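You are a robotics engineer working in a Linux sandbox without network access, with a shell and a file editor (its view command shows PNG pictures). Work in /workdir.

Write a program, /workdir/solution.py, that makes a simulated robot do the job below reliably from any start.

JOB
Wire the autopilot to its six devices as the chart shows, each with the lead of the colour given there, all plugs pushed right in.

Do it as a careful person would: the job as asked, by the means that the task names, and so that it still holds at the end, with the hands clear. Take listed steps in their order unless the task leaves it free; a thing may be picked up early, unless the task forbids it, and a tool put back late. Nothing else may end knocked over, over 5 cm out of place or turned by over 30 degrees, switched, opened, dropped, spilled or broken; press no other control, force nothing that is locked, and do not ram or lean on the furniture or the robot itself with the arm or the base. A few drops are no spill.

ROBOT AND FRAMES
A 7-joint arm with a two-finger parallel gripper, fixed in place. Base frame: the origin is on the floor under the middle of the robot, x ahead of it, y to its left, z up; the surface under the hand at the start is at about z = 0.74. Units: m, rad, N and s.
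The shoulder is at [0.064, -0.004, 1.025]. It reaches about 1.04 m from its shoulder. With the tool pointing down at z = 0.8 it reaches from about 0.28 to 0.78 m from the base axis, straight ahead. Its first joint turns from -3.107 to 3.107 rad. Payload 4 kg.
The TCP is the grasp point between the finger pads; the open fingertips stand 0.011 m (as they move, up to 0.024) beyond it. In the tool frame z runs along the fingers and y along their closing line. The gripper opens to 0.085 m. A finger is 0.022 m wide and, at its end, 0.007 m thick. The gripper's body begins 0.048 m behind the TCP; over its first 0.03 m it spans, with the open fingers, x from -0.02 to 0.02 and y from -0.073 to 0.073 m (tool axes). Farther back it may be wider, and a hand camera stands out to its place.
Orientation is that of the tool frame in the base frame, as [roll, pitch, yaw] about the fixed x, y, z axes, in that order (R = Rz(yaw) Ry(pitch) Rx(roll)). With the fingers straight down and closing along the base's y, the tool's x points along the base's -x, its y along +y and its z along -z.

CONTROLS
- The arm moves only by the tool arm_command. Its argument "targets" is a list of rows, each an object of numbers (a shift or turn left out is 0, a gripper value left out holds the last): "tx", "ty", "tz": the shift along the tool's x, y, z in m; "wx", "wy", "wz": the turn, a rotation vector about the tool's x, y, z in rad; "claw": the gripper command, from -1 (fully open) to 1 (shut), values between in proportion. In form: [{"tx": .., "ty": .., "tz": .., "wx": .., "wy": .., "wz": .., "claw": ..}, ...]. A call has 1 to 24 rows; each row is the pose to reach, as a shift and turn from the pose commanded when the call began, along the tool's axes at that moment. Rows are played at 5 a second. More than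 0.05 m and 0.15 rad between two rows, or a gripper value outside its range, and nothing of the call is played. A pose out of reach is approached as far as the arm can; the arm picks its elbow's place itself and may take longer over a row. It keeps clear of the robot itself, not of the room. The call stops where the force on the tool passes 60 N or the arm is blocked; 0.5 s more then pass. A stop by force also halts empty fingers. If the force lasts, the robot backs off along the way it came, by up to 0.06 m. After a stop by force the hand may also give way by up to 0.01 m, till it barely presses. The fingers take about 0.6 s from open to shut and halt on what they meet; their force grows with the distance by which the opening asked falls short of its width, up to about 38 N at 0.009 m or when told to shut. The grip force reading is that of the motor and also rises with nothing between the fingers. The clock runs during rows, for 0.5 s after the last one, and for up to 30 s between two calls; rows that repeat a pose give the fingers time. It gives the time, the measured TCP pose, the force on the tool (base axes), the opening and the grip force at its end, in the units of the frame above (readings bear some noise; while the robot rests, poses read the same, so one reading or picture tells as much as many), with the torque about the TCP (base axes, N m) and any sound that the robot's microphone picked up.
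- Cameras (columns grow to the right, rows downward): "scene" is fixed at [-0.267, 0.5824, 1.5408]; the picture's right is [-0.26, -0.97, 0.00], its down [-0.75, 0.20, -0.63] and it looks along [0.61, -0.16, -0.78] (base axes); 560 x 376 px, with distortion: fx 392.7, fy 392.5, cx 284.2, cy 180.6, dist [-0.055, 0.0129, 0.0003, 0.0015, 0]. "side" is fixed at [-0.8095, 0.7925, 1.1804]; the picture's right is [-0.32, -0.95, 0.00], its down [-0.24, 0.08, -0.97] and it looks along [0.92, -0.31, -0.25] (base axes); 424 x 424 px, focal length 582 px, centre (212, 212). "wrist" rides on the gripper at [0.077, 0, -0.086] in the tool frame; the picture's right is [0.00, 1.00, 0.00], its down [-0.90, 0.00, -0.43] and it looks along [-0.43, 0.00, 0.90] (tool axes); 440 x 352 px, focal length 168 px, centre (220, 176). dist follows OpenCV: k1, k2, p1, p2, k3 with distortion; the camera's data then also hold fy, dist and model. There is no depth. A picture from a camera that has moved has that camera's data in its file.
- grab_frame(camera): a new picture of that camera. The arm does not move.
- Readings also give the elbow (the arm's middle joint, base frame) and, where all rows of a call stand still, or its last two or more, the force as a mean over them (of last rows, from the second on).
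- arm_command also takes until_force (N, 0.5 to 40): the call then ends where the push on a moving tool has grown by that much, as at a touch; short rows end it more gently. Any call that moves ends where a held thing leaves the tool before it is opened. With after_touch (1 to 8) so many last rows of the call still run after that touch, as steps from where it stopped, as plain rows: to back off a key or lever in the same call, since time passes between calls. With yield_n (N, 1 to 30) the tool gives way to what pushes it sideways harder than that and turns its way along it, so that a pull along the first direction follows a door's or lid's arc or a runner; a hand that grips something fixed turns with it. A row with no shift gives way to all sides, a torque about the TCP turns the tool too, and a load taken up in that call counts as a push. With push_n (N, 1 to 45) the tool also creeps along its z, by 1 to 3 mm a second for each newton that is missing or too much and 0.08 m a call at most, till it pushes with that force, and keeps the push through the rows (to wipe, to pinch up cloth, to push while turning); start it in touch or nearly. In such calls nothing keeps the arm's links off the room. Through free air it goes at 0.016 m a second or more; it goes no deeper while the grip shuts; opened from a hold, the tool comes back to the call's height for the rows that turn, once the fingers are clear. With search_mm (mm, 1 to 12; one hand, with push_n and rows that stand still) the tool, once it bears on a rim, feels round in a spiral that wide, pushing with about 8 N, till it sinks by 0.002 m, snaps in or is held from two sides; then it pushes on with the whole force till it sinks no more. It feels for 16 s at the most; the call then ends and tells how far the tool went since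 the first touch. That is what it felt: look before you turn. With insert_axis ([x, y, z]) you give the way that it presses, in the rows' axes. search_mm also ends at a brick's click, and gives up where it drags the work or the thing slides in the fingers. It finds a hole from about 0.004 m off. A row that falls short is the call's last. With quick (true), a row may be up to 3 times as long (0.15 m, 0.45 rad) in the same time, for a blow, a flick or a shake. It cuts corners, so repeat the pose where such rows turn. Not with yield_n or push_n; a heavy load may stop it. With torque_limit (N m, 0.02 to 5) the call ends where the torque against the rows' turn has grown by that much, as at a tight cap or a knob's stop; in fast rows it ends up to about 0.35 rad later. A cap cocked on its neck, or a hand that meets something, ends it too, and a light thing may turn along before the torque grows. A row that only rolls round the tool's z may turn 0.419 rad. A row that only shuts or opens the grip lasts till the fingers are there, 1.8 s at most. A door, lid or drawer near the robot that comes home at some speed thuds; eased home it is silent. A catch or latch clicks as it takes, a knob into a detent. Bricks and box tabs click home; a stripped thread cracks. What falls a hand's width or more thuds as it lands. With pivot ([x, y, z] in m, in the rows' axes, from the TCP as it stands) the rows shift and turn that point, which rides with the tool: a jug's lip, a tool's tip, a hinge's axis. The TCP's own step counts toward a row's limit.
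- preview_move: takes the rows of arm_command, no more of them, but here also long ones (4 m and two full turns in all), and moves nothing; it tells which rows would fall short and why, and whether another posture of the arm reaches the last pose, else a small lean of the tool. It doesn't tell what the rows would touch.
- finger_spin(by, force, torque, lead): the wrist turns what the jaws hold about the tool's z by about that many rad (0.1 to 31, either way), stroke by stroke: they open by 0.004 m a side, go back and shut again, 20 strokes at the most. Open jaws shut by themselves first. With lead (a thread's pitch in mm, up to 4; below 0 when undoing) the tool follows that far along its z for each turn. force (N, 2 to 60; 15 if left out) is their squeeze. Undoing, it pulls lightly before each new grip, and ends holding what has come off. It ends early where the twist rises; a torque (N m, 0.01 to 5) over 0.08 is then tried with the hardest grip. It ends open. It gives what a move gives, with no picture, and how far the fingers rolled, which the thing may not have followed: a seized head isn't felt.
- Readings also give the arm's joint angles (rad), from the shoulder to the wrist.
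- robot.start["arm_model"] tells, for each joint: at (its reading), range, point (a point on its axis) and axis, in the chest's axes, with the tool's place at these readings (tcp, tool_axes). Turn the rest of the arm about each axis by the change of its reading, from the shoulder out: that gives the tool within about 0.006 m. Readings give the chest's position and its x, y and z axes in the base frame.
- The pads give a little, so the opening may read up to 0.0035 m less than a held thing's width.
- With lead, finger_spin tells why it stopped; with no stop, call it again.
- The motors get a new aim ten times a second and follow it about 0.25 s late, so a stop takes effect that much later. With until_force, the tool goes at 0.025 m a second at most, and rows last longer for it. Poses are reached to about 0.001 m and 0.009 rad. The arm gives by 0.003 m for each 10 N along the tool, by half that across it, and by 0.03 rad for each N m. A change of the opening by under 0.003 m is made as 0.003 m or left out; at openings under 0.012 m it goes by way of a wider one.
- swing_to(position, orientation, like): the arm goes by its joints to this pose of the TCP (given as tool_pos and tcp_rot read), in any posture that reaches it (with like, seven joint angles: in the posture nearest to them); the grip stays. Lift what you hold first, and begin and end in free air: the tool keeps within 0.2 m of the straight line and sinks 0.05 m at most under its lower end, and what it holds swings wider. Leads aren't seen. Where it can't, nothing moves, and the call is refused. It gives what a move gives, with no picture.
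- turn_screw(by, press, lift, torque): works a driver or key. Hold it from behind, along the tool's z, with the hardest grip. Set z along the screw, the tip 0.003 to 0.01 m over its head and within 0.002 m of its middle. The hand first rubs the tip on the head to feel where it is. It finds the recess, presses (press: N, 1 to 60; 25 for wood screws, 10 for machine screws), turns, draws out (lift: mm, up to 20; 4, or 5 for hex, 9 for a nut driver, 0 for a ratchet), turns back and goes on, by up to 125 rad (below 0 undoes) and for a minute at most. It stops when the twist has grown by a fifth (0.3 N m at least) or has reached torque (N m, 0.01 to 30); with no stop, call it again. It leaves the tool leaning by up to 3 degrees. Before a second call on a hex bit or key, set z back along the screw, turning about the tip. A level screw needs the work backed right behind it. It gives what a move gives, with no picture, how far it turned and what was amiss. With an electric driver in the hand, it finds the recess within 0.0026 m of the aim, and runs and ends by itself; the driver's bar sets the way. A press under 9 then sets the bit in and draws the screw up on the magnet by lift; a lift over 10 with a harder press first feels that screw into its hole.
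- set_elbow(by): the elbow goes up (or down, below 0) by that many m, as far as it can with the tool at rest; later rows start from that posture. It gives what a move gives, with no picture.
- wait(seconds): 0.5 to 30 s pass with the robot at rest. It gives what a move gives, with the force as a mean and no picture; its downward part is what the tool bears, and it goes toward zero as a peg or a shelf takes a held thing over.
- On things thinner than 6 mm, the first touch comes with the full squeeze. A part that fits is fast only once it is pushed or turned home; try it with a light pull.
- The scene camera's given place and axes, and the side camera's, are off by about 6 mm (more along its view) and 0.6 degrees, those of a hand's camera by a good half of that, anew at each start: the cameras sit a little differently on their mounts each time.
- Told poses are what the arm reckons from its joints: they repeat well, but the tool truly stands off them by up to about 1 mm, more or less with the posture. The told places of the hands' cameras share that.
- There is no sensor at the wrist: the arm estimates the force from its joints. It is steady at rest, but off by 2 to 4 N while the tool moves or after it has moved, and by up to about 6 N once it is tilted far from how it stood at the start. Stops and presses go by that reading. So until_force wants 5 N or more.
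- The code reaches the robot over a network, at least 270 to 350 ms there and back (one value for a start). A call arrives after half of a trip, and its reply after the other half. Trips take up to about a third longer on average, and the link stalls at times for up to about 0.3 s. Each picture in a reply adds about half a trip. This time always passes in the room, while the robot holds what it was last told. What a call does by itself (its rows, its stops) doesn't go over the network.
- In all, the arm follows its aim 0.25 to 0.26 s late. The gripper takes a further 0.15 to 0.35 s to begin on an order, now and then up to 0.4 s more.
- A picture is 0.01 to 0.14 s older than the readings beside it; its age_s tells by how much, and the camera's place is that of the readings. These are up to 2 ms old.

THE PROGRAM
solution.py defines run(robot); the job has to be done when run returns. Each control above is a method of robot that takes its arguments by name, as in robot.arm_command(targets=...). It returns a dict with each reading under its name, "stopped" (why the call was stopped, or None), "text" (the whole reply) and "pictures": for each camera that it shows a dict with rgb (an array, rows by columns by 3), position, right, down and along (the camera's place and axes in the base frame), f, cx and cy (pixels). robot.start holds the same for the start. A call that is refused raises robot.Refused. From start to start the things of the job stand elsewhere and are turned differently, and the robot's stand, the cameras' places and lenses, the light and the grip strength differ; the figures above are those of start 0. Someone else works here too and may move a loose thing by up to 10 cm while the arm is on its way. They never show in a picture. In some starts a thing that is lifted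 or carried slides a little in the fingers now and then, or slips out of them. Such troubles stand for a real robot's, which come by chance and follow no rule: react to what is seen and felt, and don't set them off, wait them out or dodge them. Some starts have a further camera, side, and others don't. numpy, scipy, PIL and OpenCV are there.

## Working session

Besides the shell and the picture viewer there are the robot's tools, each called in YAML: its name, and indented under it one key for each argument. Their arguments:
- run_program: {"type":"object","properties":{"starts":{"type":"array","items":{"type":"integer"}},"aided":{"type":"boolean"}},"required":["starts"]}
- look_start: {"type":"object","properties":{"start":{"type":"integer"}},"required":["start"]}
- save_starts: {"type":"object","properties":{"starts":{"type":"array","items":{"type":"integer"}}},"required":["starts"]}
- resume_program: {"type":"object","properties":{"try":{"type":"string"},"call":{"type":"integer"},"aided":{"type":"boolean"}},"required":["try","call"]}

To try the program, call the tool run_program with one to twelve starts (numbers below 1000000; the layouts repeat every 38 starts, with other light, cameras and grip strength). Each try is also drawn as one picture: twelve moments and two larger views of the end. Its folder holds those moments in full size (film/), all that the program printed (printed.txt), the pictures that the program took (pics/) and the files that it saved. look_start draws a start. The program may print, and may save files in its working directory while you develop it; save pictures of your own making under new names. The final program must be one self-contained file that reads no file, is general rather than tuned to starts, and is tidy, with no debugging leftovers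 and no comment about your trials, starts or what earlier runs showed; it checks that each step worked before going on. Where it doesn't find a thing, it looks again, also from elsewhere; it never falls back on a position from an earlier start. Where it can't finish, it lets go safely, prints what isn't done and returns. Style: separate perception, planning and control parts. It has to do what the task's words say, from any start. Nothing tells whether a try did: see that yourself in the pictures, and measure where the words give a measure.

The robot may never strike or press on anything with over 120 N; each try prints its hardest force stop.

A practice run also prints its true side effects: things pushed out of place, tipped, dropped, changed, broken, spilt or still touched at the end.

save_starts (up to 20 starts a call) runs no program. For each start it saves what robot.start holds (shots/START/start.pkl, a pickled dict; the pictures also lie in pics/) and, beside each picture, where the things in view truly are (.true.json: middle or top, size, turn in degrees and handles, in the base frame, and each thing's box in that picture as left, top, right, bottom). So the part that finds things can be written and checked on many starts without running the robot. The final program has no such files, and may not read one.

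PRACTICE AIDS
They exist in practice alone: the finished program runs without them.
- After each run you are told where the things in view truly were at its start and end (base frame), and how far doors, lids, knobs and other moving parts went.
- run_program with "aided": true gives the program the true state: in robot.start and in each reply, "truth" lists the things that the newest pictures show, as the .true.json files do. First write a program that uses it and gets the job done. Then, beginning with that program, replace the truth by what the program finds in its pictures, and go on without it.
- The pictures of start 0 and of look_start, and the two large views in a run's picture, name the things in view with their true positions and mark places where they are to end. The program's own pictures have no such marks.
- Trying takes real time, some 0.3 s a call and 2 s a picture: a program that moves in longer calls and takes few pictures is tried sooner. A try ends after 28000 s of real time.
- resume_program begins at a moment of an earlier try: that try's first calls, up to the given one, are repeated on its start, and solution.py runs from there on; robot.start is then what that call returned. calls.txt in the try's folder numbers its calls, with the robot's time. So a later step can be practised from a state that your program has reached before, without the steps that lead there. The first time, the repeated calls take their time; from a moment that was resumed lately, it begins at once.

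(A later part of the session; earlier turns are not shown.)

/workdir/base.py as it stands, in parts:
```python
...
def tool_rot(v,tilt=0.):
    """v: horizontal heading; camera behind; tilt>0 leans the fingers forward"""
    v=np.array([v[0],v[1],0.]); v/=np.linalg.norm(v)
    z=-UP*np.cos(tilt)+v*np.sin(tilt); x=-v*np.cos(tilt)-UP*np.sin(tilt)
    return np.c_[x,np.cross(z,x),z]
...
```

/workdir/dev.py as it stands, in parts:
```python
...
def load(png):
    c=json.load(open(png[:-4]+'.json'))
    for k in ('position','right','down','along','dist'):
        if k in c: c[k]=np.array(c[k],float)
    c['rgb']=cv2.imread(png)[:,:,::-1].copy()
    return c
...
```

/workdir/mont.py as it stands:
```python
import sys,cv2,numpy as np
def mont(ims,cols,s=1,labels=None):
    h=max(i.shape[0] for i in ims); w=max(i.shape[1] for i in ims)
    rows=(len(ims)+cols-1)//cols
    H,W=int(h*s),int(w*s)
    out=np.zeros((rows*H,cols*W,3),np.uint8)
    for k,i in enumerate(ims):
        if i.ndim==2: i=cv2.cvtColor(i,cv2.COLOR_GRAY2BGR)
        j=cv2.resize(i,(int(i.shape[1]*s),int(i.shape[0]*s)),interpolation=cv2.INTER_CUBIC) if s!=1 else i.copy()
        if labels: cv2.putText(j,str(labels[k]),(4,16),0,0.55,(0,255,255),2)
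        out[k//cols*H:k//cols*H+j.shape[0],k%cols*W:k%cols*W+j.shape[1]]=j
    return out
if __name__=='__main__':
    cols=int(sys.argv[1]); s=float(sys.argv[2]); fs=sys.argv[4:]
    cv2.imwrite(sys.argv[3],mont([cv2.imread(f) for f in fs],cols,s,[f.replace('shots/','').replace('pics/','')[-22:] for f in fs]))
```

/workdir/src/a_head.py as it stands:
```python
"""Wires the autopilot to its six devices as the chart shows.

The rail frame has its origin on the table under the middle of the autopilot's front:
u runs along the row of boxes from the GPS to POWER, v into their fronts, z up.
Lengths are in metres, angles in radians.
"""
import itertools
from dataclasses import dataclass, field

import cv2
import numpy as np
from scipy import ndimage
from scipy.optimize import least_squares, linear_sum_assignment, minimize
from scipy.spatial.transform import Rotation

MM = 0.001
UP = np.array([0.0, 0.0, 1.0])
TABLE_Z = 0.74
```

View /workdir/v/a.png

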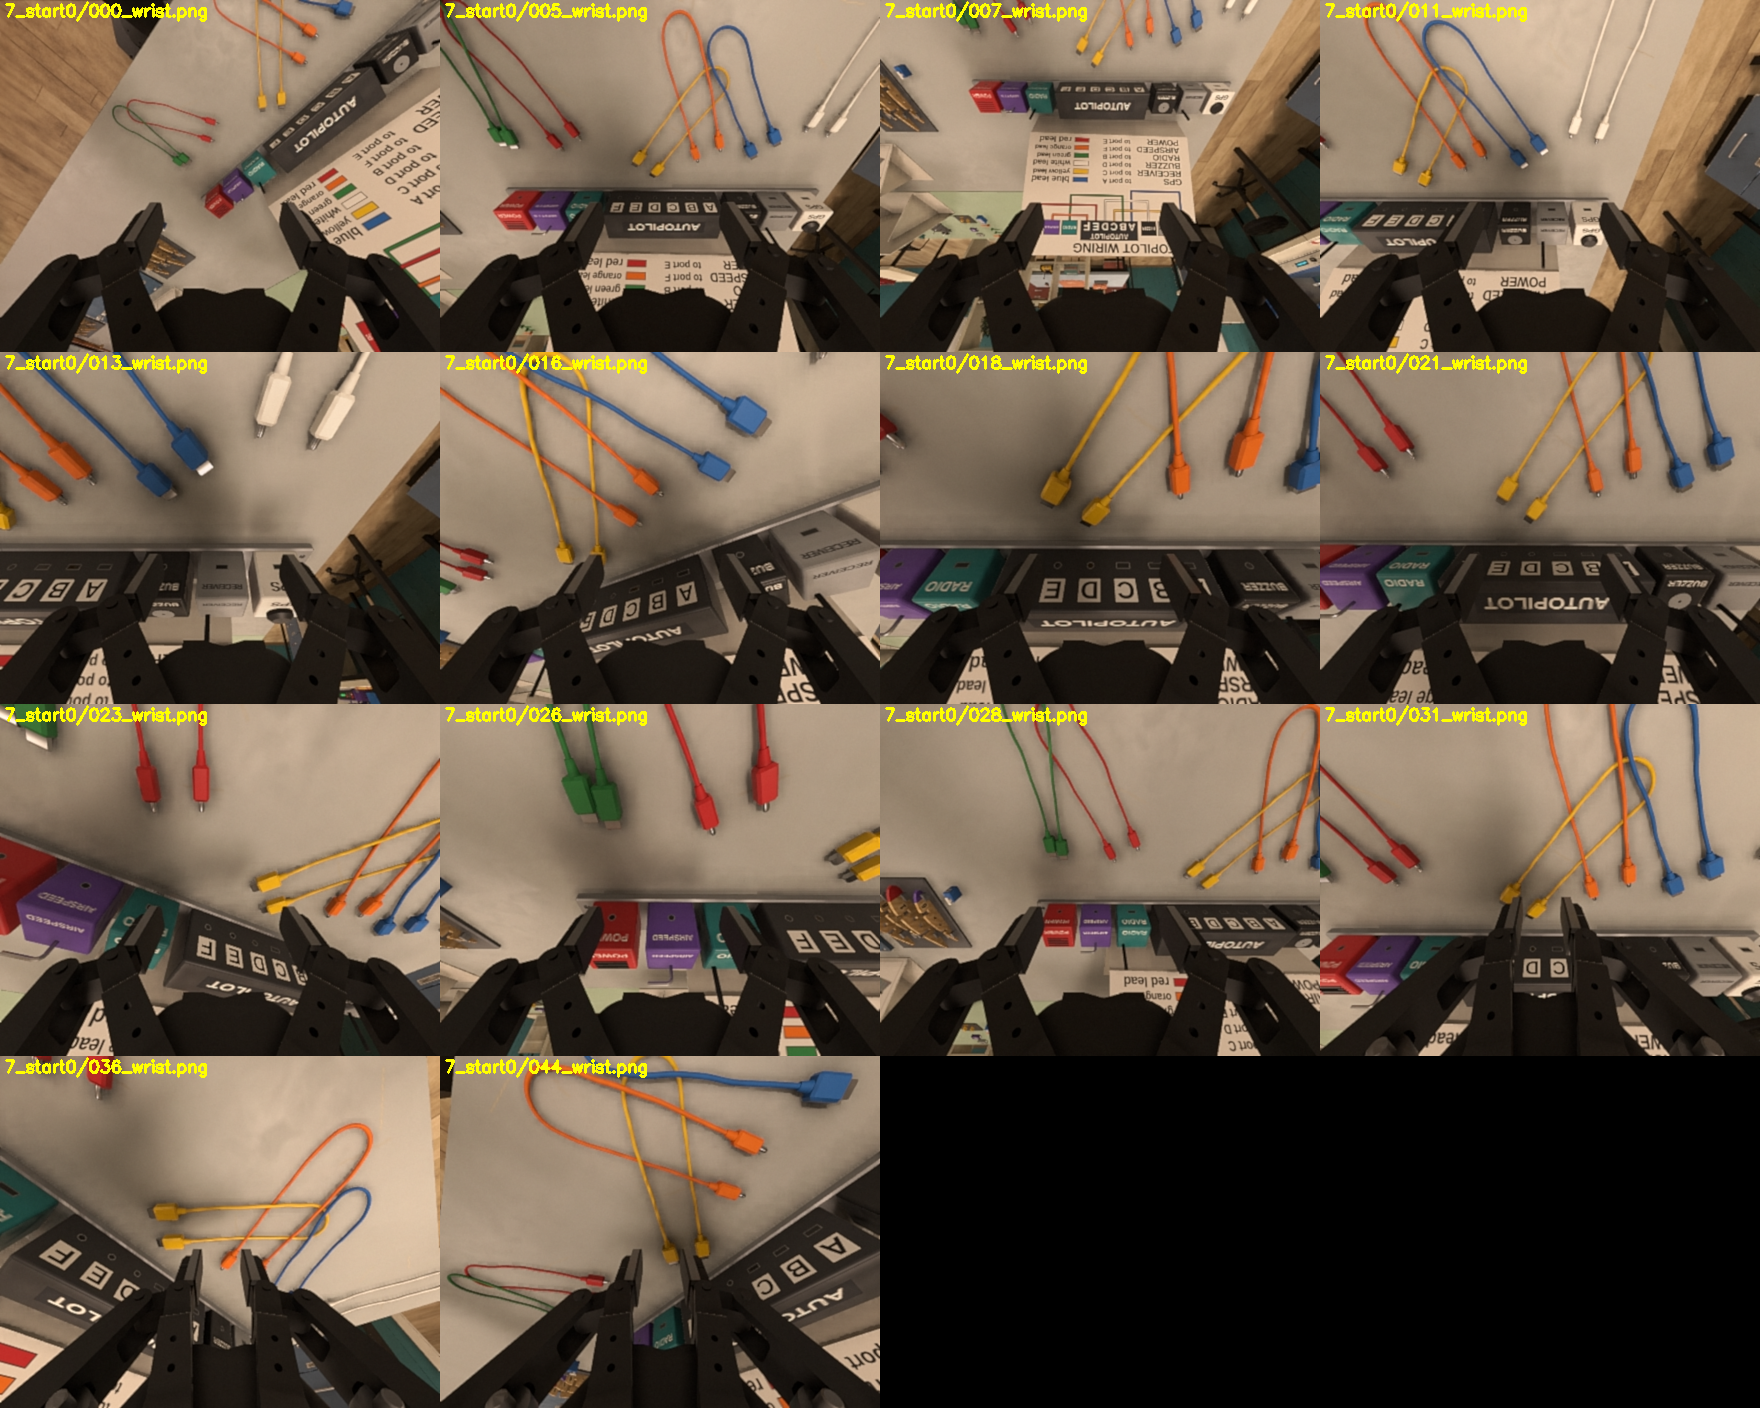

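```bash
cd /workdir; cat > t_kin.py <<'E'
import pickle, numpy as np
from scipy.spatial.transform import Rotation as Rot
from scipy.optimize import least_squares
from base import tool_rot
np.set_printoptions(precision=3,suppress=True,linewidth=170)
def fk(st,q,elbow=False):
    m=st['arm_model']; p=np.array(m['tcp']); R=np.array(m['tool_axes']).T; e=np.array(m['point'][3])
    for i in range(6,-1,-1):
        a=np.array(m['axis'][i]); T=Rot.from_rotvec(a/np.linalg.norm(a)*(q[i]-m['at'][i])).as_matrix(); c=np.array(m['point'][i])
        p=c+T@(p-c); R=T@R
        if i<3: e=c+T@(e-c)
    A=np.array(st['chest axes']).T
    return (A@p+st['chest position'],A@R)+((A@e+st['chest position'],) if elbow else ())
def ik(st,p,R,q0,q3):
    def r(q):
        P,Q=fk(st,q); return np.r_[(P-p)*3,Rot.from_matrix(Q@R.T).as_rotvec(),q[2]-q3]
    s=least_squares(r,q0); return s.x,s.cost
if __name__=='__main__':
    q=np.array([0,.4,0,1.3,0,1.4,0])
    for s in range(0,38,3):
        st=pickle.load(open(f'shots/{s}/start.pkl','rb'))
        print(s,np.array(st['joint angles']),np.array(st['chest position']),fk(st,q)[0],np.array(st['tool_pos']),fk(st,q)[1][:,0])
    st=pickle.load(open(f'shots/0/start.pkl','rb'))
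    for q3 in (-.6,.6):
      for r,z,t,y in ((.5,1.15,.0,0),(.5,.95,.2,0),(.38,.77,.15,0),(.5,.77,.15,0),(.5,.77,.15,1.2),(.5,.77,.15,-1.2),(.65,.8,.2,0),(.78,.8,.2,0),(.82,.8,.3,0),(.5,.85,.6,0)):
        q,c=ik(st,np.array([r,0,z]),tool_rot([np.cos(y),np.sin(y)],t),np.array([0,.6,q3,1.5,-np.sign(q3)*2.6,-1,0]),q3)
        print(q3,(r,z,t,y),q,round(c,6),fk(st,q,1)[2])
E
python3 t_kin.py
```

```text
0 [ 0.738  0.424  0.01   1.257 -0.005  1.463  2.414] [ 0.    -0.     1.025] [0.548 0.001 1.063] [0.42  0.325 1.065] [0.999 0.    0.042]
3 [ 1.019  0.257  0.136  1.368 -0.035  1.52   2.253] [0.    0.    1.025] [0.549 0.001 1.062] [0.314 0.336 1.106] [0.999 0.    0.042]
6 [ 0.522  0.466 -0.199  1.283  0.091  1.403  2.429] [-0.     0.     1.025] [0.549 0.002 1.063] [0.455 0.297 1.039] [0.999 0.    0.042]
9 [ 1.581  0.141 -0.024  1.475  0.003  1.525  1.538] [-0.    -0.     1.025] [0.548 0.002 1.063] [0.048 0.373 1.117] [0.999 0.    0.041]
12 [ 0.476  0.281 -0.271  1.454  0.075  1.417  2.393] [ 0.    -0.     1.025] [0.549 0.001 1.063] [0.388 0.264 1.073] [ 0.999 -0.     0.042]
15 [ 0.391  0.463 -0.305  1.237  0.136  1.461  2.461] [-0.     0.     1.025] [0.548 0.002 1.063] [0.473 0.268 1.059] [0.999 0.    0.042]
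18 [-0.803  0.234  0.012  1.588 -0.003  1.321 -2.328] [-0.    -0.     1.025] [0.548 0.001 1.063] [ 0.338 -0.291  1.047] [ 0.999 -0.     0.041]
21 [ 1.644  0.157 -0.017  1.562  0.003  1.422  1.482] [-0.    -0.     1.025] [0.548 0.001 1.062] [0.026 0.375 1.084] [0.999 0.    0.041]
24 [ 0.752  0.546  1.644  1.396 -0.555  1.758 -2.353] [ 0.    -0.     1.025] [0.548 0.001 1.063] [ 0.454 -0.071  1.127] [ 0.999 -0.     0.041]
27 [ 0.585  0.461 -0.127  1.274  0.058  1.412  2.433] [ 0.    -0.     1.025] [0.548 0.001 1.062] [0.449 0.305 1.043] [0.999 0.    0.042]
30 [ 1.122  0.077 -0.003  1.508  0.     1.557  2.018] [0.    0.    1.025] [0.548 0.002 1.063] [0.208 0.313 1.13 ] [0.999 0.    0.042]
33 [ 1.606  0.145 -0.024  1.478  0.003  1.517  1.513] [-0.     0.     1.025] [0.548 0.002 1.063] [0.038 0.374 1.115] [0.999 0.    0.042]
36 [ 0.307  0.222  0.628  1.356 -0.129  1.606 -2.836] [-0.     0.     1.025] [0.548 0.002 1.063] [ 0.455 -0.066  1.135] [ 0.999 -0.     0.042]
-0.6 (0.5, 1.15, 0.0, 0) [-0.372  0.363 -0.6    1.14   3.345 -1.695 -0.172] 0.0 [ 0.194 -0.059  1.419]
-0.6 (0.5, 0.95, 0.2, 0) [-0.461  0.346 -0.6    1.864  3.435 -0.807 -0.276] 0.0 [ 0.182 -0.068  1.422]
-0.6 (0.38, 0.77, 0.15, 0) [-0.447  0.639 -0.6    2.403  4.632 -0.349 -1.487] 0.0 [ 0.281 -0.113  1.365]
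-0.6 (0.5, 0.77, 0.15, 0) [-0.415  0.757 -0.6    2.019  4.106 -0.494 -0.887] 0.0 [ 0.319 -0.121  1.333]
-0.6 (0.5, 0.77, 0.15, 1.2) [-0.502  0.795 -0.6    1.912  3.684 -0.548  0.797] 0.0 [ 0.318 -0.149  1.322]
-0.6 (0.5, 0.77, 0.15, -1.2) [-0.299  0.796 -0.6    1.912  4.069 -0.728 -2.113] 0.0 [ 0.343 -0.094  1.322]
-0.6 (0.65, 0.8, 0.2, 0) [-0.339  0.891 -0.6    1.519  3.857 -0.74  -0.539] 0.0 [ 0.364 -0.114  1.292]
-0.6 (0.78, 0.8, 0.2, 0) [-0.208  1.146 -0.6    0.888  3.778 -1.05  -0.298] 0.0 [ 0.432 -0.085  1.202]
-0.6 (0.82, 0.8, 0.3, 0) [-0.195  1.18  -0.6    0.828  3.813 -0.973 -0.298] 0.0 [ 0.439 -0.081  1.188]
-0.6 (0.5, 0.85, 0.6, 0) [-0.459  0.516 -0.6    2.406  2.42   0.424  0.776] 0.0 [ 0.24  -0.096  1.392]
0.6 (0.5, 1.15, 0.0, 0) [ 0.385  0.328  0.6    1.171 -3.326 -1.695  0.167] 0.0 [0.191 0.046 1.422]
0.6 (0.5, 0.95, 0.2, 0) [ 0.465  0.308  0.6    1.895 -3.408 -0.805  0.263] 0.0 [0.18  0.053 1.425]
0.6 (0.38, 0.77, 0.15, 0) [ 0.44   0.598  0.6    2.433 -4.601 -0.333  1.476] 0.0 [0.28  0.096 1.37 ]
0.6 (0.5, 0.77, 0.15, 0) [ 0.416  0.719  0.6    2.049 -4.074 -0.487  0.872] 0.0 [0.319 0.107 1.339]
0.6 (0.5, 0.77, 0.15, 1.2) [ 0.301  0.758  0.6    1.942 -4.044 -0.722  2.103] 0.0 [0.341 0.081 1.328]
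0.6 (0.5, 0.77, 0.15, -1.2) [ 0.504  0.759  0.6    1.942 -3.653 -0.545 -0.812] 0.0 [0.319 0.135 1.328]
0.6 (0.65, 0.8, 0.2, 0) [ 0.345  0.856  0.6    1.55  -3.838 -0.739  0.534] 0.0 [0.363 0.102 1.298]
0.6 (0.78, 0.8, 0.2, 0) [ 0.218  1.114  0.6    0.918 -3.768 -1.053  0.3  ] 0.0 [0.432 0.076 1.207]
0.6 (0.82, 0.8, 0.3, 0) [ 0.205  1.149  0.6    0.858 -3.804 -0.976  0.3  ] 0.0 [0.439 0.072 1.194]
0.6 (0.5, 0.85, 0.6, 0) [ 0.454  0.476  0.6    2.439 -2.428  0.415 -0.745] 0.0 [0.239 0.08  1.397]
```

```bash
cd /workdir; python3 - <<'E'
from t_kin import *
st=pickle.load(open(f'shots/0/start.pkl','rb'))
for q3 in (.9,1.1):
  q=np.array([.5,.4,q3,1.2,2.8,-1.6,0.3])
  for r,z,t,y in ((.48,1.12,.15,0),(.5,.95,.2,0),(.38,.77,.15,0),(.5,.77,.15,1.2),(.5,.77,.15,-1.2),(.65,.8,.2,0),(.78,.8,.2,0),(.6,.9,.5,0),(.6,1.18,.8,0)):
    q,c=ik(st,np.array([r,0,z]),tool_rot([np.cos(y),np.sin(y)],t),q,q3)
    print(q3,(r,z,t,y),q,round(c,6),fk(st,q,1)[2])
E
cat > src/b_geometry.py <<'E'


# ---------------------------------------------------------------- geometry

@dataclass
class Pose:
    """A rigid frame: the columns of R are its axes, p is its origin."""
    R: np.ndarray
    p: np.ndarray

    @classmethod
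    def from_vector(cls, shift_and_turn):
        return cls(Rotation.from_rotvec(shift_and_turn[3:]).as_matrix(), np.array(shift_and_turn[:3], float))

    @classmethod
    def level(cls, x, y, z, yaw):
        return cls.from_vector([x, y, z, 0.0, 0.0, yaw])

    def __matmul__(self, other):
        if isinstance(other, Pose):
            return Pose(self.R @ other.R, self.R @ other.p + self.p)
        return np.asarray(other, float) @ self.R.T + self.p

    def inverse(self):
        return Pose(self.R.T, -self.R.T @ self.p)

    def vector(self):
        return np.r_[self.p, Rotation.from_matrix(self.R).as_rotvec()]

    def shifted(self, by):
        return Pose(self.R, self.p + by)


def ramp(value, zero, one):
    return np.clip((value - zero) / (one - zero), 0.0, 1.0)


def wrapped(angle):
    return (angle + np.pi) % (2 * np.pi) - np.pi


def grid(*axes):
    return np.stack(np.meshgrid(*axes, indexing="ij"), -1).reshape(-1, len(axes))


def ahead(heading):
    """The level direction that is turned by `heading` from the rail's v, to the left."""
    return np.array([-np.sin(heading), np.cos(heading), 0.0])


def hand_pose(position, heading=0.0, tilt=0.0):
    """Fingers down and leaning forward by `tilt`, with the hand's camera behind them."""
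    z = ahead(heading) * np.sin(tilt) - UP * np.cos(tilt)
    x = -ahead(heading) * np.cos(tilt) - UP * np.sin(tilt)
    return Pose(np.c_[x, np.cross(z, x), z], np.array(position, float))


def placed(points, spots):
    """Points (n, 3) of a level thing at each of the spots (m, 3: x, y, yaw): (m, n, 3)."""
    x, y, yaw = np.asarray(spots, float).T[:, :, None]
    cos, sin = np.cos(yaw), np.sin(yaw)
    a, b, z = points.T
    return np.stack([x + cos * a - sin * b, y + sin * a + cos * b, z + 0 * x], -1)


class View:
    """A picture and the camera that took it; `pose` is the camera's (right, down, along)."""

    def __init__(self, picture):
        self.rgb = np.asarray(picture["rgb"], np.float32) / 255
        left, _, right = np.linalg.svd(np.array([picture[k] for k in ("right", "down", "along")]).T)
        self.pose = Pose(left @ right, np.array(picture["position"], float))
        self.focal = np.array([picture["f"], picture.get("fy", picture["f"])])
        self.centre = np.array([picture["cx"], picture["cy"]]) - 0.5
        self.dist = np.array(picture.get("dist", np.zeros(5)), float)

    def project(self, points, pose=None):
        local = (pose or self.pose).inverse() @ points
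        flat = local[..., :2] / np.maximum(local[..., 2:], 1e-4)
        if self.dist.any():
            r2 = np.minimum((flat ** 2).sum(-1, keepdims=True), 1.5)
            flat = flat * (1 + self.dist[0] * r2 + self.dist[1] * r2 ** 2)
        return flat * self.focal + self.centre

    def on_level(self, pixels, z):
        """Where the rays through the pixels meet the level plane at height z."""
        flat = (np.asarray(pixels, float).reshape(-1, 2) - self.centre) / self.focal
        flat = flat / (1 + self.dist[0] * (flat ** 2).sum(-1, keepdims=True))
        rays = np.c_[flat, np.ones(len(flat))] @ self.pose.R.T
        return self.pose.p + rays * (z - self.pose.p[2]) / rays[:, 2:]

    def sample(self, image, points, outside=0.0):
        pixels = self.project(points)
        where = [pixels[..., 1], pixels[..., 0]]
        if image.ndim == 2:
            return ndimage.map_coordinates(image, where, order=1, cval=outside)
        return np.stack([ndimage.map_coordinates(image[..., k], where, order=1, cval=outside)
                         for k in range(image.shape[2])], -1)
E
cat > src/c_coarse.py <<'E'


# ---------------------------------------------------------------- perception: the rail

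def paint_maps(rgb):
    """How much each pixel looks like the paint of each box."""
    hue, saturation, value = cv2.split(cv2.cvtColor(rgb, cv2.COLOR_RGB2HSV))
    value = value / np.percentile(value, 75)

    def near(centre, width):
        return ramp(np.abs((hue - centre + 180) % 360 - 180), width, width / 2)

    maps = {"red": near(358, 16) * ramp(saturation, 0.45, 0.6),
            "purple": near(280, 45) * ramp(saturation, 0.15, 0.3),
            "teal": near(170, 30) * ramp(saturation, 0.25, 0.4),
            "dark": ramp(value, 0.55, 0.4),
            "light": ramp(value, 0.6, 0.9) * ramp(saturation, 0.45, 0.3)}
    return {name: cv2.GaussianBlur(m.astype(np.float32), (0, 0), 1.2) for name, m in maps.items()}


def climb(score, start, steps):
    """The local maximum of a score that takes a batch of parameter rows, and its value."""
    simplex = start + np.r_[np.zeros((1, len(steps))), np.diag(steps)]
    best = minimize(lambda x: -score(x[None])[0], start, method="Nelder-Mead",
                    options={"initial_simplex": simplex, "xatol": min(steps) / 40, "fatol": 1e-3})
    return best.x, -best.fun


def find_rail_roughly(views):
    """The rail frame to a centimetre or two, from the row of painted boxes; None if unseen."""
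    maps = [paint_maps(view.rgb) for view in views]
    insides = [(box.paint, grid(box.u + np.linspace(-1, 1, 3 if box.width < 0.1 else 7) * (box.width / 2 - 7 * MM),
                                box.depth * np.array([0.14, 0.5, 0.86]), TABLE_Z + np.array([0.02, 0.042, 0.064])))
               for box in BOXES if box.paint]

    def score(spots):
        return sum(np.log(0.03 + np.mean([view.sample(m[paint], placed(points, spots)).mean(-1)
                                          for view, m in zip(views, maps)], 0))
                   for paint, points in insides)

    purple = next(box for box in BOXES if box.paint == "purple")
    spots = []
    for view, m in zip(views, maps):
        _, _, stats, centres = cv2.connectedComponentsWithStats((m["purple"] > 0.5).astype(np.uint8))
        for blob in np.argsort(-stats[1:, cv2.CC_STAT_AREA])[:6] + 1:
            x, y, _ = view.on_level(centres[blob], TABLE_Z + 0.045)[0]
            for yaw in np.radians(np.arange(0, 360, 5)):
                origin = Pose.level(x, y, 0, yaw) @ [-purple.u, -purple.depth / 2, 0]
                if np.hypot(*origin[:2]) < 1.1:
                    spots.append([origin[0], origin[1], yaw])
    if not spots:
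        return None
    spots = np.array(spots)
    (x, y, yaw), best = max((climb(score, spots[k], [0.02, 0.02, 0.06]) for k in np.argsort(-score(spots))[:3]),
                            key=lambda found: found[1])
    return Pose.level(x, y, TABLE_Z, yaw) if best > -9 else None
E
cat >> src/a_head.py <<'E'


@dataclass(frozen=True)
class Box:
    name: str
    u: float
    paint: str
    width: float = 0.052
    depth: float = 0.056
    top: float = 0.072


BOXES = [Box("GPS", -0.280, "light"), Box("RECEIVER", -0.215, ""), Box("BUZZER", -0.150, "dark"),
         Box("AUTOPILOT", 0.0, "dark", 0.222, 0.066, 0.082),
         Box("RADIO", 0.150, "teal"), Box("AIRSPEED", 0.215, "purple"), Box("POWER", 0.280, "red")]
E
cat > src/m_arm.py <<'E'


# ---------------------------------------------------------------- control: the arm

class Arm:
    """Moves the hand between poses given in `frame` and keeps track of the pose last commanded."""

    # Wrist flipped and elbow out to the side: the last joint can then turn the hand either way.
    WORK_POSTURE = np.array([0.60, 0.41, 1.0, 1.41, 2.85, -1.39, 0.30])

    def __init__(self, robot):
        self.robot = robot
        self.frame = Pose(np.eye(3), np.zeros(3))
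        self.heard = ""
        self._take(robot.start)
        self._aim = self._measured

    @property
    def pose(self):
        return self.frame.inverse() @ self._measured

    @property
    def aim(self):
        return self.frame.inverse() @ self._aim

    @property
    def force(self):
        return self.frame.R.T @ self.reply["wrist_force"]

    @property
    def gap(self):
        return self.reply["finger_gap"]

    def _take(self, reply):
        self.reply = reply
        self._measured = Pose(Rotation.from_euler("xyz", reply["tcp_rot"]).as_matrix(), np.array(reply["tool_pos"]))
        self.heard += " ".join(line for line in reply["text"].splitlines() if line.startswith("heard"))

    def _tool_at(self, joints):
        start = self.robot.start
        model = start["arm_model"]
        tool = Pose(np.array(model["tool_axes"]).T, np.array(model["tcp"]))
        for point, axis, turn in list(zip(model["point"], model["axis"], joints - np.array(model["at"])))[::-1]:
            R = Rotation.from_rotvec(np.array(axis) * turn).as_matrix()
            tool = Pose(R, point - R @ point) @ tool
        return Pose(np.array(start["chest axes"]).T, np.array(start["chest position"])) @ tool

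    def swing(self, joints, splits=4):
        """Goes to a posture, by way of postures in between where the whole way is refused."""
        tool = self._tool_at(joints)
        try:
            self._take(self.robot.swing_to(position=tool.p.tolist(), like=joints.tolist(),
                                           orientation=Rotation.from_matrix(tool.R).as_euler("xyz").tolist()))
            self._aim = self._measured
        except self.robot.Refused as e:
            print('refused',e)
            if not splits:
                raise
            self.swing((joints + self.reply["joint angles"]) / 2, splits - 1)
            self.swing(joints, splits - 1)
        print('swing',joints,self.reply['joint angles'],self.reply['t'],self.reply['stopped'])

    def take_work_posture(self, azimuth):
        self.swing(self.WORK_POSTURE + np.eye(7)[0] * azimuth)

    def move(self, *goals, gap=None, step=0.04, turn=0.13, settle=1, free=True, **options):
        """Goes through the goals in straight lines. True if nothing stopped it or fell short."""
        path = [self._aim]
        for goal in goals:
            begin = path[-1]
            way = (begin.inverse() @ (self.frame @ goal)).vector()
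            count = int(np.ceil(max(np.linalg.norm(way[:3]) / step, np.linalg.norm(way[3:]) / turn, 1e-6)))
            path += [begin @ Pose.from_vector(way * k / count) for k in range(1, count + 1)]
        path = path[1:] + path[-1:] * settle
        while path:
            part, path = (path, []) if len(path) <= 24 else (path[:20], path[20:])
            rows = [dict(zip(("tx", "ty", "tz", "wx", "wy", "wz"), (self._aim.inverse() @ pose).vector().tolist()))
                    for pose in part]
            if gap is not None:
                rows[0]["claw"] = float(np.clip(1 - 2 * gap / 0.085, -1, 1))
            self._take(self.robot.arm_command(targets=rows, **options))
            self._aim = part[-1]
            error = (self._aim.inverse() @ self._measured).vector()
            short = np.linalg.norm(error[:3]) > 4 * MM or np.linalg.norm(error[3:]) > 0.03
            if self.reply["stopped"] or (free and short):
                self._aim = self._measured
                return False
        return True
E
cat > x1.py <<'E'

import pickle
np.set_printoptions(precision=3,suppress=True,linewidth=170)
def looking_at(target,distance,slant,heading):
    h=hand_pose([0,0,0],heading,slant-0.29)
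    cam=np.array(target)-distance*(ahead(heading)*np.sin(slant)-UP*np.cos(slant))
    return h.shifted(cam-h.R@[.077,0,-.086])
def run(robot):
    a=Arm(robot)
    rail=find_rail_roughly([View(p) for p in robot.start['pictures'].values()])
    a.frame=rail
    a.move(a.aim.shifted(UP*max(0,.38-a.aim.p[2])))
    a.take_work_posture(np.arctan2(rail.p[1],rail.p[0]-.06))
    log=[]
    def go(P,pic=True,gap=None):
        ok=a.move(P,gap=gap); o=a.reply
        print(P.p,ok,o['t'],(a.pose.inverse()@P).vector()*1e3,np.array(o['joint angles']))
        if pic:
            g=robot.grab_frame(camera='wrist'); log.append(dict(o,pictures=g['pictures'],truth=g.get('truth')))
    go(hand_pose([0,-.01,.44],0,.8))
    L=[0,0,.06]
    go(looking_at(L,.28,.75,0))
    go(looking_at(L,.2,.8,.65)); go(looking_at(L,.2,1.0,0)); go(looking_at(L,.2,.8,-.65))
    go(hand_pose([0,-.05,.12],0,.2),False)
    go(hand_pose([0,-.04,.075],0,.2))
    for u in (-.25,0,.25):
        go(hand_pose([u,-.07,.16],0,.1))
    go(hand_pose([.28,-.04,.075],0,.25)); go(hand_pose([.2,-.18,.08],1.3,.15)); go(hand_pose([0,-.18,.08],-1.3,.15)); go(hand_pose([-.28,-.18,.08],-1.3,.15));go(hand_pose([-.28,-.18,.08],1.3,.15)); go(hand_pose([-.28,-.04,.075],0,.25))
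    pickle.dump(dict(log=log,rail=(rail.R,rail.p)),open('log.pkl','wb'))
E
cat src/a_head.py src/b_geometry.py src/c_coarse.py src/m_arm.py x1.py > solution.py
```

```text
0.9 (0.48, 1.12, 0.15, 0) [ 0.732  0.174  0.9    1.499  2.981 -1.387  0.169] 0.0 [0.123 0.046 1.438]
0.9 (0.5, 0.95, 0.2, 0) [ 0.676  0.364  0.9    1.901  2.717 -0.848  0.42 ] 0.0 [0.185 0.09  1.416]
0.9 (0.38, 0.77, 0.15, 0) [ 0.637  0.696  0.9    2.439  1.654 -0.542  1.517] 0.0 [0.285 0.156 1.344]
0.9 (0.5, 0.77, 0.15, 1.2) [ 0.478  0.866  0.9    1.948  2.035 -0.915  2.267] 0.0 [0.351 0.142 1.293]
0.9 (0.5, 0.77, 0.15, -1.2) [ 0.68   0.867  0.9    1.948  2.291 -0.691 -0.51 ] 0.0 [0.317 0.198 1.293]
0.9 (0.65, 0.8, 0.2, 0) [ 0.493  0.954  0.9    1.556  2.161 -0.893  0.72 ] 0.0 [0.368 0.157 1.264]
0.9 (0.78, 0.8, 0.2, 0) [ 0.31   1.181  0.9    0.924  2.22  -1.155  0.414] 0.0 [0.435 0.112 1.18 ]
0.9 (0.6, 0.9, 0.5, 0) [ 0.626  0.567  0.9    1.983  1.987 -0.516  1.042] 0.0 [0.251 0.129 1.377]
0.9 (0.6, 1.18, 0.8, 0) [ 0.89  -0.006  0.9    1.734  3.135 -0.612  0.016] 0.0 [ 0.067 -0.003  1.446]
1.1 (0.48, 1.12, 0.15, 0) [ 0.87   0.207  1.1    1.502  2.923 -1.399  0.229] 0.0 [0.126 0.065 1.435]
1.1 (0.5, 0.95, 0.2, 0) [ 0.797  0.428  1.1    1.904  2.591 -0.901  0.545] 0.0 [0.192 0.122 1.405]
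1.1 (0.38, 0.77, 0.15, 0) [ 0.748  0.801  1.1    2.442  1.648 -0.716  1.534] 0.0 [0.29  0.202 1.314]
1.1 (0.5, 0.77, 0.15, 1.2) [ 0.574  0.976  1.1    1.951  1.919 -1.082  2.349] 0.0 [0.36  0.184 1.256]
1.1 (0.5, 0.77, 0.15, -1.2) [ 0.777  0.976  1.1    1.951  2.11  -0.839 -0.359] 0.0 [0.317 0.24  1.256]
1.1 (0.65, 0.8, 0.2, 0) [ 0.572  1.048  1.1    1.559  1.993 -1.03   0.81 ] 0.0 [0.374 0.191 1.23 ]
1.1 (0.78, 0.8, 0.2, 0) [ 0.357  1.241  1.1    0.927  2.029 -1.242  0.469] 0.0 [0.438 0.132 1.156]
1.1 (0.6, 0.9, 0.5, 0) [ 0.734  0.654  1.1    1.986  1.862 -0.653  1.13 ] 0.0 [0.259 0.168 1.355]
1.1 (0.6, 1.18, 0.8, 0) [ 1.093 -0.015  1.1    1.737  3.15  -0.611  0.007] 0.0 [ 0.068 -0.005  1.446]
```

```bash
cd /workdir; python3 - <<'E'
from t_kin import *
st=pickle.load(open(f'shots/0/start.pkl','rb'))
for q3 in (1.2,1.4,1.5):
  q=np.array([.5,.4,q3,1.2,2.8,-1.6,0.3])
  for r,z,t,y in ((.55,1.12,.2,0),):
    q,c=ik(st,np.array([r,0,z]),tool_rot([np.cos(y),np.sin(y)],t),q,q3)
    print(q3,(r,z,t,y),q,round(c,6),fk(st,q,1)[2])
E
```

```text
1.2 (0.55, 1.12, 0.2, 0) [ 0.752  0.421  1.2    1.342  2.673 -1.448  0.393] 0.0 [0.196 0.114 1.406]
1.4 (0.55, 1.12, 0.2, 0) [ 0.814  0.506  1.4    1.344  2.545 -1.512  0.495] 0.0 [0.211 0.145 1.39 ]
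1.5 (0.55, 1.12, 0.2, 0) [ 0.831  0.558  1.5    1.344  2.472 -1.555  0.552] 0.0 [0.222 0.161 1.378]
```

```bash
cd /workdir; sed -i 's/WORK_POSTURE = np.array(.*/WORK_POSTURE = np.array([0.81, 0.51, 1.4, 1.34, 2.55, -1.51, 0.5])/' src/m_arm.py; cat src/a_head.py src/b_geometry.py src/c_coarse.py src/m_arm.py x1.py > solution.py; python3 -c "import solution"
```

```text
(no output)
```

run_program:
  starts: [0,22]

```text
start 0: the program ran to its end; ended at 68 s after 35 calls; force stops 0; side effects: none; picture: runs/008_start0/film.png
truly, at the start (base frame, m): blue lead middle [0.16, 0.445, 0.744]; blue plug middle [0.201, 0.554, 0.746], turned -9.0 degrees; blue plug middle [0.159, 0.559, 0.746], turned -9.0 degrees; yellow lead middle [0.244, 0.422, 0.743]; yellow plug middle [0.359, 0.419, 0.746], turned -79.0 degrees; yellow plug middle [0.353, 0.46, 0.746], turned -81.0 degrees; white lead middle [-0.003, 0.528, 0.742]; white plug middle [0.103, 0.574, 0.746], turned -56.0 degrees; white plug middle [0.079, 0.609, 0.746], turned -56.0 degrees; green lead middle [0.42, 0.144, 0.744]; green plug middle [0.488, 0.237, 0.746], turned -42.0 degrees; green plug middle [0.497, 0.221, 0.746], turned -40.0 degrees; orange lead middle [0.209, 0.389, 0.744]; orange plug middle [0.233, 0.499, 0.747], turned -26.0 degrees; orange plug middle [0.277, 0.487, 0.747], turned -23.0 degrees; red lead middle [0.387, 0.193, 0.742]
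truly, at the end (base frame, m): blue lead middle [0.16, 0.445, 0.744]; blue plug middle [0.201, 0.554, 0.746], turned -9.0 degrees; blue plug middle [0.159, 0.559, 0.746], turned -9.0 degrees; yellow lead middle [0.244, 0.422, 0.743]; yellow plug middle [0.359, 0.419, 0.746], turned -79.0 degrees; yellow plug middle [0.353, 0.46, 0.746], turned -81.0 degrees; white lead middle [-0.003, 0.528, 0.742]; white plug middle [0.103, 0.574, 0.746], turned -56.0 degrees; white plug middle [0.079, 0.609, 0.746], turned -56.0 degrees; green lead middle [0.42, 0.144, 0.744]; green plug middle [0.488, 0.237, 0.746], turned -42.0 degrees; green plug middle [0.497, 0.221, 0.746], turned -40.0 degrees; orange lead middle [0.209, 0.389, 0.744]; orange plug middle [0.233, 0.499, 0.747], turned -26.0 degrees; orange plug middle [0.277, 0.487, 0.747], turned -23.0 degrees; red lead middle [0.387, 0.193, 0.742]
refused it found no way there; nothing moved
swing [1.273 0.465 0.701 1.213 1.274 0.064 1.454] [1.285, 0.469, 0.719, 1.213, 1.267, 0.063, 1.452] 7.5 None
swing [ 1.812  0.51   1.4    1.34   2.55  -1.51   0.5  ] [1.81, 0.492, 1.367, 1.344, 2.576, -1.492, 0.478] 13.1 None
swing [ 1.812  0.51   1.4    1.34   2.55  -1.51   0.5  ] [1.81, 0.492, 1.367, 1.344, 2.576, -1.492, 0.478] 13.1 None
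[ 0.   -0.01  0.44] True 16.7 [ 0.152  0.326 -0.155  2.279 -1.001  0.666] [ 1.876  1.096  2.332  1.611  1.59  -1.646  0.709]
[ 0.    -0.084  0.222] True 19.4 [-0.339  0.559 -0.049  1.02   5.     0.858] [ 1.888  1.374  2.18   1.941  1.618 -1.768  0.885]
[ 0.021 -0.027  0.162] True 22.2 [ 0.302 -0.156 -0.257  3.572  3.    -0.032] [ 1.62   1.236  1.751  1.864  1.433 -1.712  1.679]
[ 0.    -0.054  0.153] True 27.1 [-0.487 -0.018  0.505  1.03  -3.     0.726] [ 1.852  0.635  0.995  2.183  1.087 -0.33   1.611]
[-0.021 -0.027  0.162] True 30.4 [-0.758 -0.09  -0.581  1.358 -6.     1.71 ] [1.318 0.616 0.045 1.627 0.63  0.778 1.574]
[ 0.   -0.05  0.12] True 33.1 [-0.603 -0.407 -0.085  6.575 -1.014  4.856] [ 0.777  0.661 -0.421  1.658  0.469  0.723  2.517]
[ 0.    -0.04   0.075] True 34.7 [-0.744  0.608 -0.561  6.179 -1.008  2.895] [ 0.801  0.747 -0.379  1.663  0.522  0.632  2.475]
[-0.25 -0.07  0.16] True 37.9 [-1.184 -0.433  0.717  5.687 -2.003  0.947] [ 1.269  0.857 -0.415  1.084  0.401  1.194  2.26 ]
[ 0.   -0.07  0.16] True 40.9 [-0.241  0.262  0.026  7.687 -2.004  0.945] [ 0.747  0.623 -0.468  1.564  0.363  0.942  2.608]
[ 0.25 -0.07  0.16] True 44.0 [-0.013  0.241 -0.802  3.687 -2.002  0.949] [ 0.056  0.728 -0.81   1.545  0.585  1.021  2.936]
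[ 0.28  -0.04   0.075] True 46.2 [-0.094 -0.63  -1.215  2.073 -4.002  1.894] [ 0.038  0.841 -0.705  1.665  0.754  0.653  2.861]
[ 0.2  -0.18  0.08] False 49.9 [  20.027   66.863   -8.411 -110.634   38.999 -561.035] [-0.173  1.726 -2.044  1.838  1.639  1.874  3.06 ]
[ 0.   -0.18  0.08] True 54.6 [-0.61  -0.628 -0.006 -0.476  4.     0.762] [ 0.456  1.326 -1.607  1.888  1.372  1.676  0.297]
[-0.28 -0.18  0.08] True 57.7 [-0.531 -0.19  -0.424 -0.176  2.001  2.74 ] [ 1.15   1.36  -1.496  1.23   1.388  1.717  0.269]
[-0.28 -0.18  0.08] True 63.3 [ 0.465  0.285 -0.372  5.287  0.006 -2.02 ] [ 0.939  1.457 -1.695  1.503  1.513  1.559  2.784]
[-0.28  -0.04   0.075] True 67.0 [ 0.509 -0.327 -1.159  0.846 -3.998 -2.953] [ 1.049  1.421 -1.55   1.126  1.667  1.569  1.763]

start 22: the program ran to its end; ended at 67 s after 33 calls; force stops 0; side effects: none; picture: runs/008_start22/film.png
truly, at the start (base frame, m): blue lead middle [0.213, 0.505, 0.742]; blue plug middle [0.309, 0.568, 0.746], turned -46.0 degrees; blue plug middle [0.279, 0.599, 0.746], turned -46.0 degrees; yellow lead middle [0.367, 0.379, 0.742]; yellow plug middle [0.457, 0.452, 0.746], turned -38.0 degrees; yellow plug middle [0.424, 0.478, 0.746], turned -37.0 degrees; white lead middle [0.264, 0.624, 0.742]; white plug middle [0.363, 0.62, 0.746], turned -23.0 degrees; white plug middle [0.324, 0.636, 0.746], turned -23.0 degrees; green lead middle [0.589, 0.148, 0.742]; green plug middle [0.59, 0.263, 0.746], turned -11.0 degrees; green plug middle [0.631, 0.255, 0.746], turned -11.0 degrees; orange lead middle [0.394, 0.425, 0.743]; orange plug middle [0.45, 0.526, 0.746], turned -40.0 degrees; orange plug middle [0.483, 0.499, 0.746], turned -40.0 degrees; red lead middle [0.457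, 0.353, 0.742]
truly, at the end (base frame, m): blue lead middle [0.213, 0.505, 0.742]; blue plug middle [0.309, 0.568, 0.746], turned -46.0 degrees; blue plug middle [0.279, 0.599, 0.746], turned -46.0 degrees; yellow lead middle [0.367, 0.379, 0.742]; yellow plug middle [0.457, 0.452, 0.746], turned -38.0 degrees; yellow plug middle [0.424, 0.478, 0.746], turned -37.0 degrees; white lead middle [0.264, 0.624, 0.742]; white plug middle [0.363, 0.62, 0.746], turned -23.0 degrees; white plug middle [0.324, 0.636, 0.746], turned -23.0 degrees; green lead middle [0.589, 0.148, 0.742]; green plug middle [0.59, 0.263, 0.746], turned -11.0 degrees; green plug middle [0.631, 0.255, 0.746], turned -11.0 degrees; orange lead middle [0.394, 0.425, 0.743]; orange plug middle [0.45, 0.526, 0.746], turned -40.0 degrees; orange plug middle [0.483, 0.499, 0.746], turned -40.0 degrees; red lead middle [0.457, 0.353, 0.742]
swing [ 1.727  0.51   1.4    1.34   2.55  -1.51   0.5  ] [1.723, 0.496, 1.372, 1.342, 2.569, -1.496, 0.487] 16.4 None
[ 0.   -0.01  0.44] True 18.4 [-0.436 -0.035 -0.413 -1.706 -6.991 -5.195] [ 1.693  0.586  1.33   1.307  2.274 -0.918  0.417]
[ 0.    -0.084  0.222] True 21.1 [-0.216  0.655 -0.222  1.642 -3.993 -3.964] [ 1.644  0.719  1.162  1.621  2.203 -0.866  0.567]
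[ 0.021 -0.027  0.162] True 23.8 [-0.619  0.104  0.147  1.369  1.     1.386] [ 1.152  0.803  0.75   1.454  1.99  -0.974  1.45 ]
[ 0.    -0.054  0.153] True 26.6 [-0.621 -0.05   0.492 -1.98   1.    -1.828] [ 1.503  0.712  0.787  1.876  1.457 -0.328  1.325]
[-0.021 -0.027  0.162] True 29.8 [-0.452  0.693 -0.181 -6.816  2.005  1.378] [ 1.726  1.189  1.471  1.319  2.122 -1.086 -0.312]
[ 0.   -0.05  0.12] True 32.5 [-0.346  0.01   0.273  0.709 -3.     0.576] [ 1.452  1.052  1.166  1.288  2.098 -1.204  0.494]
[ 0.    -0.04   0.075] True 33.9 [-0.897  0.644 -0.128 -1.477 -3.     0.579] [ 1.428  1.119  1.117  1.286  2.053 -1.138  0.51 ]
[-0.25 -0.07  0.16] True 36.8 [-0.466 -0.481  0.347 -0.041 -1.998 -6.381] [ 1.6    1.157  1.159  0.684  2.159 -1.553 -0.185]
[ 0.   -0.07  0.16] True 39.7 [-0.455  0.143  0.247  2.953  0.011 -6.379] [ 1.424  1.007  1.178  1.187  2.197 -1.381  0.414]
[ 0.25 -0.07  0.16] True 42.8 [-1.133  0.337 -1.094  0.169 -2.    -2.4  ] [ 0.958  1.026  1.136  1.094  2.178 -1.419  0.789]
[ 0.28  -0.04   0.075] True 44.9 [-1.803  0.467  0.043  5.001 -3.993 -2.349] [ 0.904  1.107  1.028  1.223  2.005 -1.141  0.967]
[ 0.2  -0.18  0.08] True 48.5 [-0.121 -0.96   0.018  0.646  2.     1.571] [ 0.962  0.88   0.859  1.58   2.264 -1.133  2.276]
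[ 0.   -0.18  0.08] True 54.1 [-0.641  0.858  0.198 -3.834  3.997 -1.585] [ 1.733  1.182  1.431  1.623  2.056 -1.304 -0.689]
[-0.28 -0.18  0.08] True 57.3 [-0.662  0.36  -0.102 -3.682  1.999 -0.594] [ 1.888  1.187  1.126  1.025  2.286 -1.417 -1.518]
[-0.28 -0.18  0.08] True 62.8 [ 0.115 -0.035  0.69   1.23   2.002 -2.382] [ 1.578  0.892  0.412  1.283  2.618 -0.965  1.065]
[-0.28  -0.04   0.075] True 66.5 [-0.636  0.465 -0.144  5.996  0.008 -2.336] [ 1.618  1.176  0.813  0.82   2.447 -1.126 -0.267]
```

```bash
cd /workdir; python3 mont.py 4 1 v/a.png $(ls runs/008_start22/pics/0*_wrist.png | sed -n 2,9p) $(ls runs/008_start0/pics/0*_wrist.png | sed -n 2,5p)
```

```text
(no output)
```

View /workdir/v/a.png

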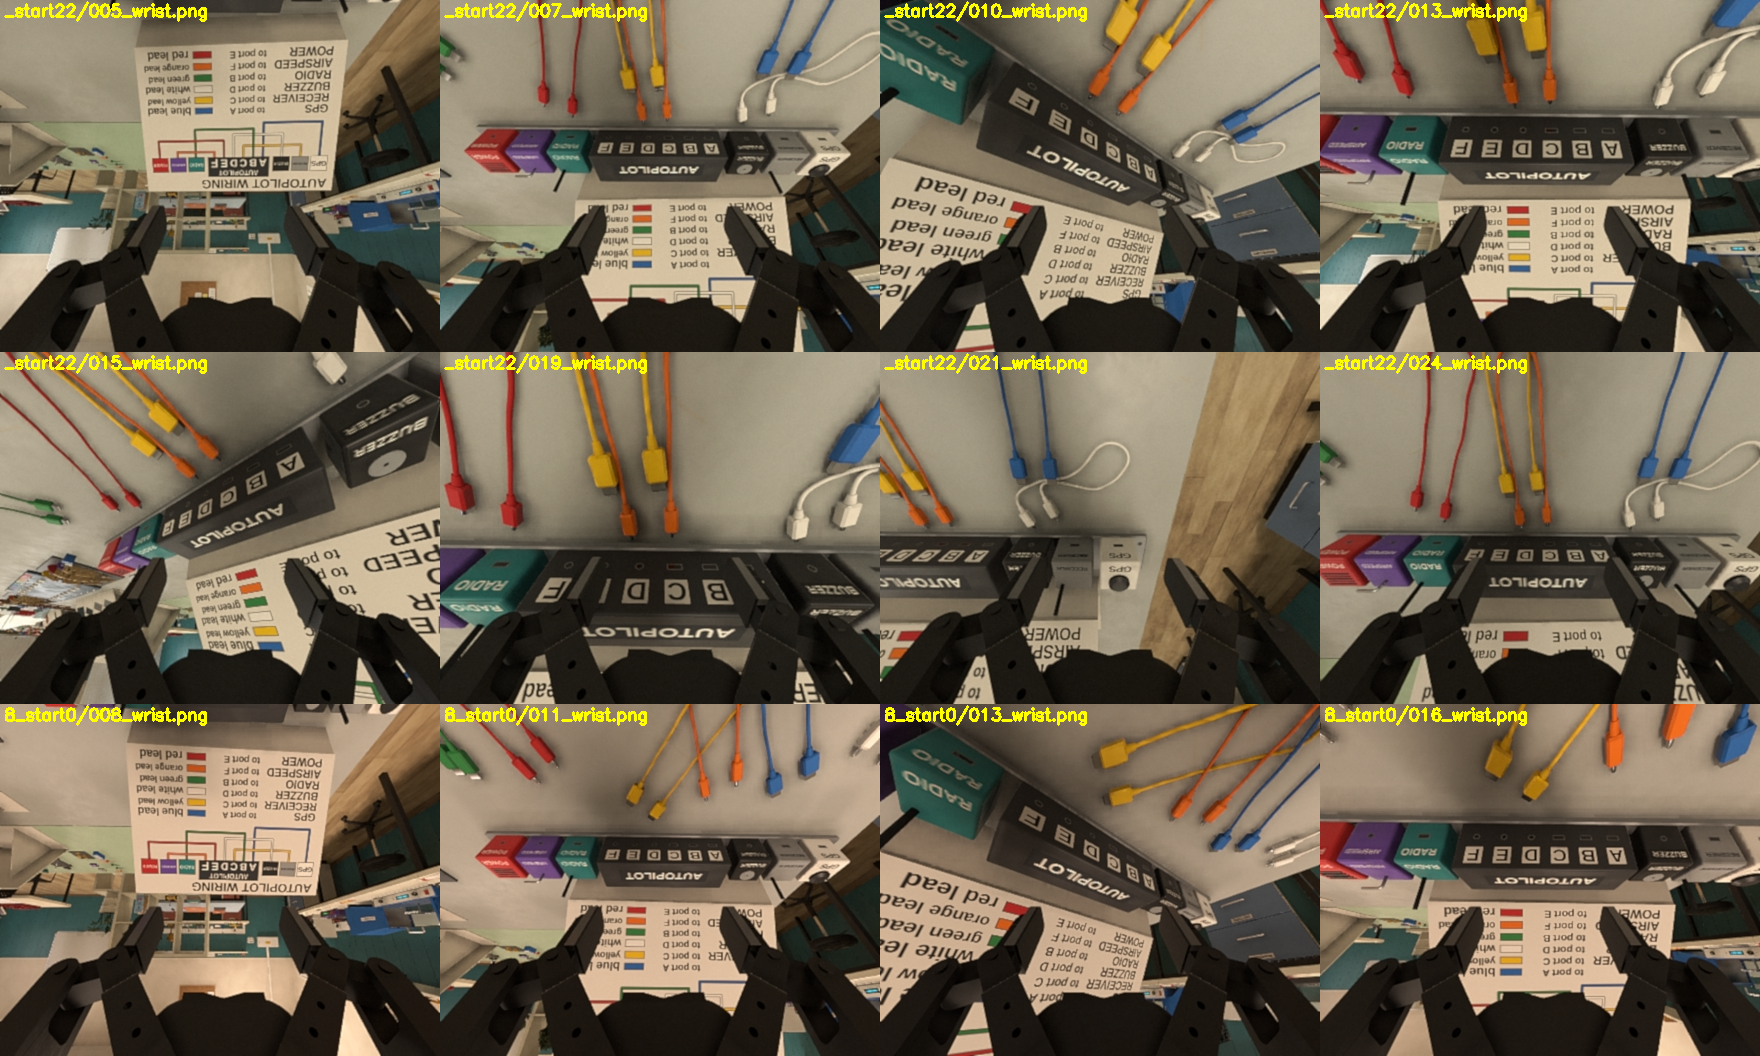

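```bash
cd /workdir; cat > mk.sh <<'E'
#!/bin/bash
# usage: mk.sh main.py  -> solution.py ; lib.py holds the parts alone
cat src/[a-y]_*.py > lib.py; cat lib.py $1 > solution.py; python3 -c "import solution"
E
chmod +x mk.sh; cat src/[a-y]_*.py > lib.py
cat > t1.py <<'E'
from lib import *
import pickle
from mont import mont
D=pickle.load(open('runs/008_start22/log.pkl','rb')); rail=Pose(*D['rail'])
ims=[]
v=View(D['log'][3]['pictures']['wrist']); v.pose=rail.inverse()@v.pose
us=np.arange(-.13,.13,.0002); zs=np.arange(.09,0,-.0002)
for k in (3,5):
  v=View(D['log'][k]['pictures']['wrist']); v.pose=rail.inverse()@v.pose
  P=np.stack(np.broadcast_arrays(us[None],0.,zs[:,None]),-1)
  ims.append((v.sample(v.rgb,P)[...,::-1]**.7*255).astype(np.uint8))
cv2.imwrite('v/a.png',np.vstack(ims))
E
python3 t1.py
```

```text
(no output)
```

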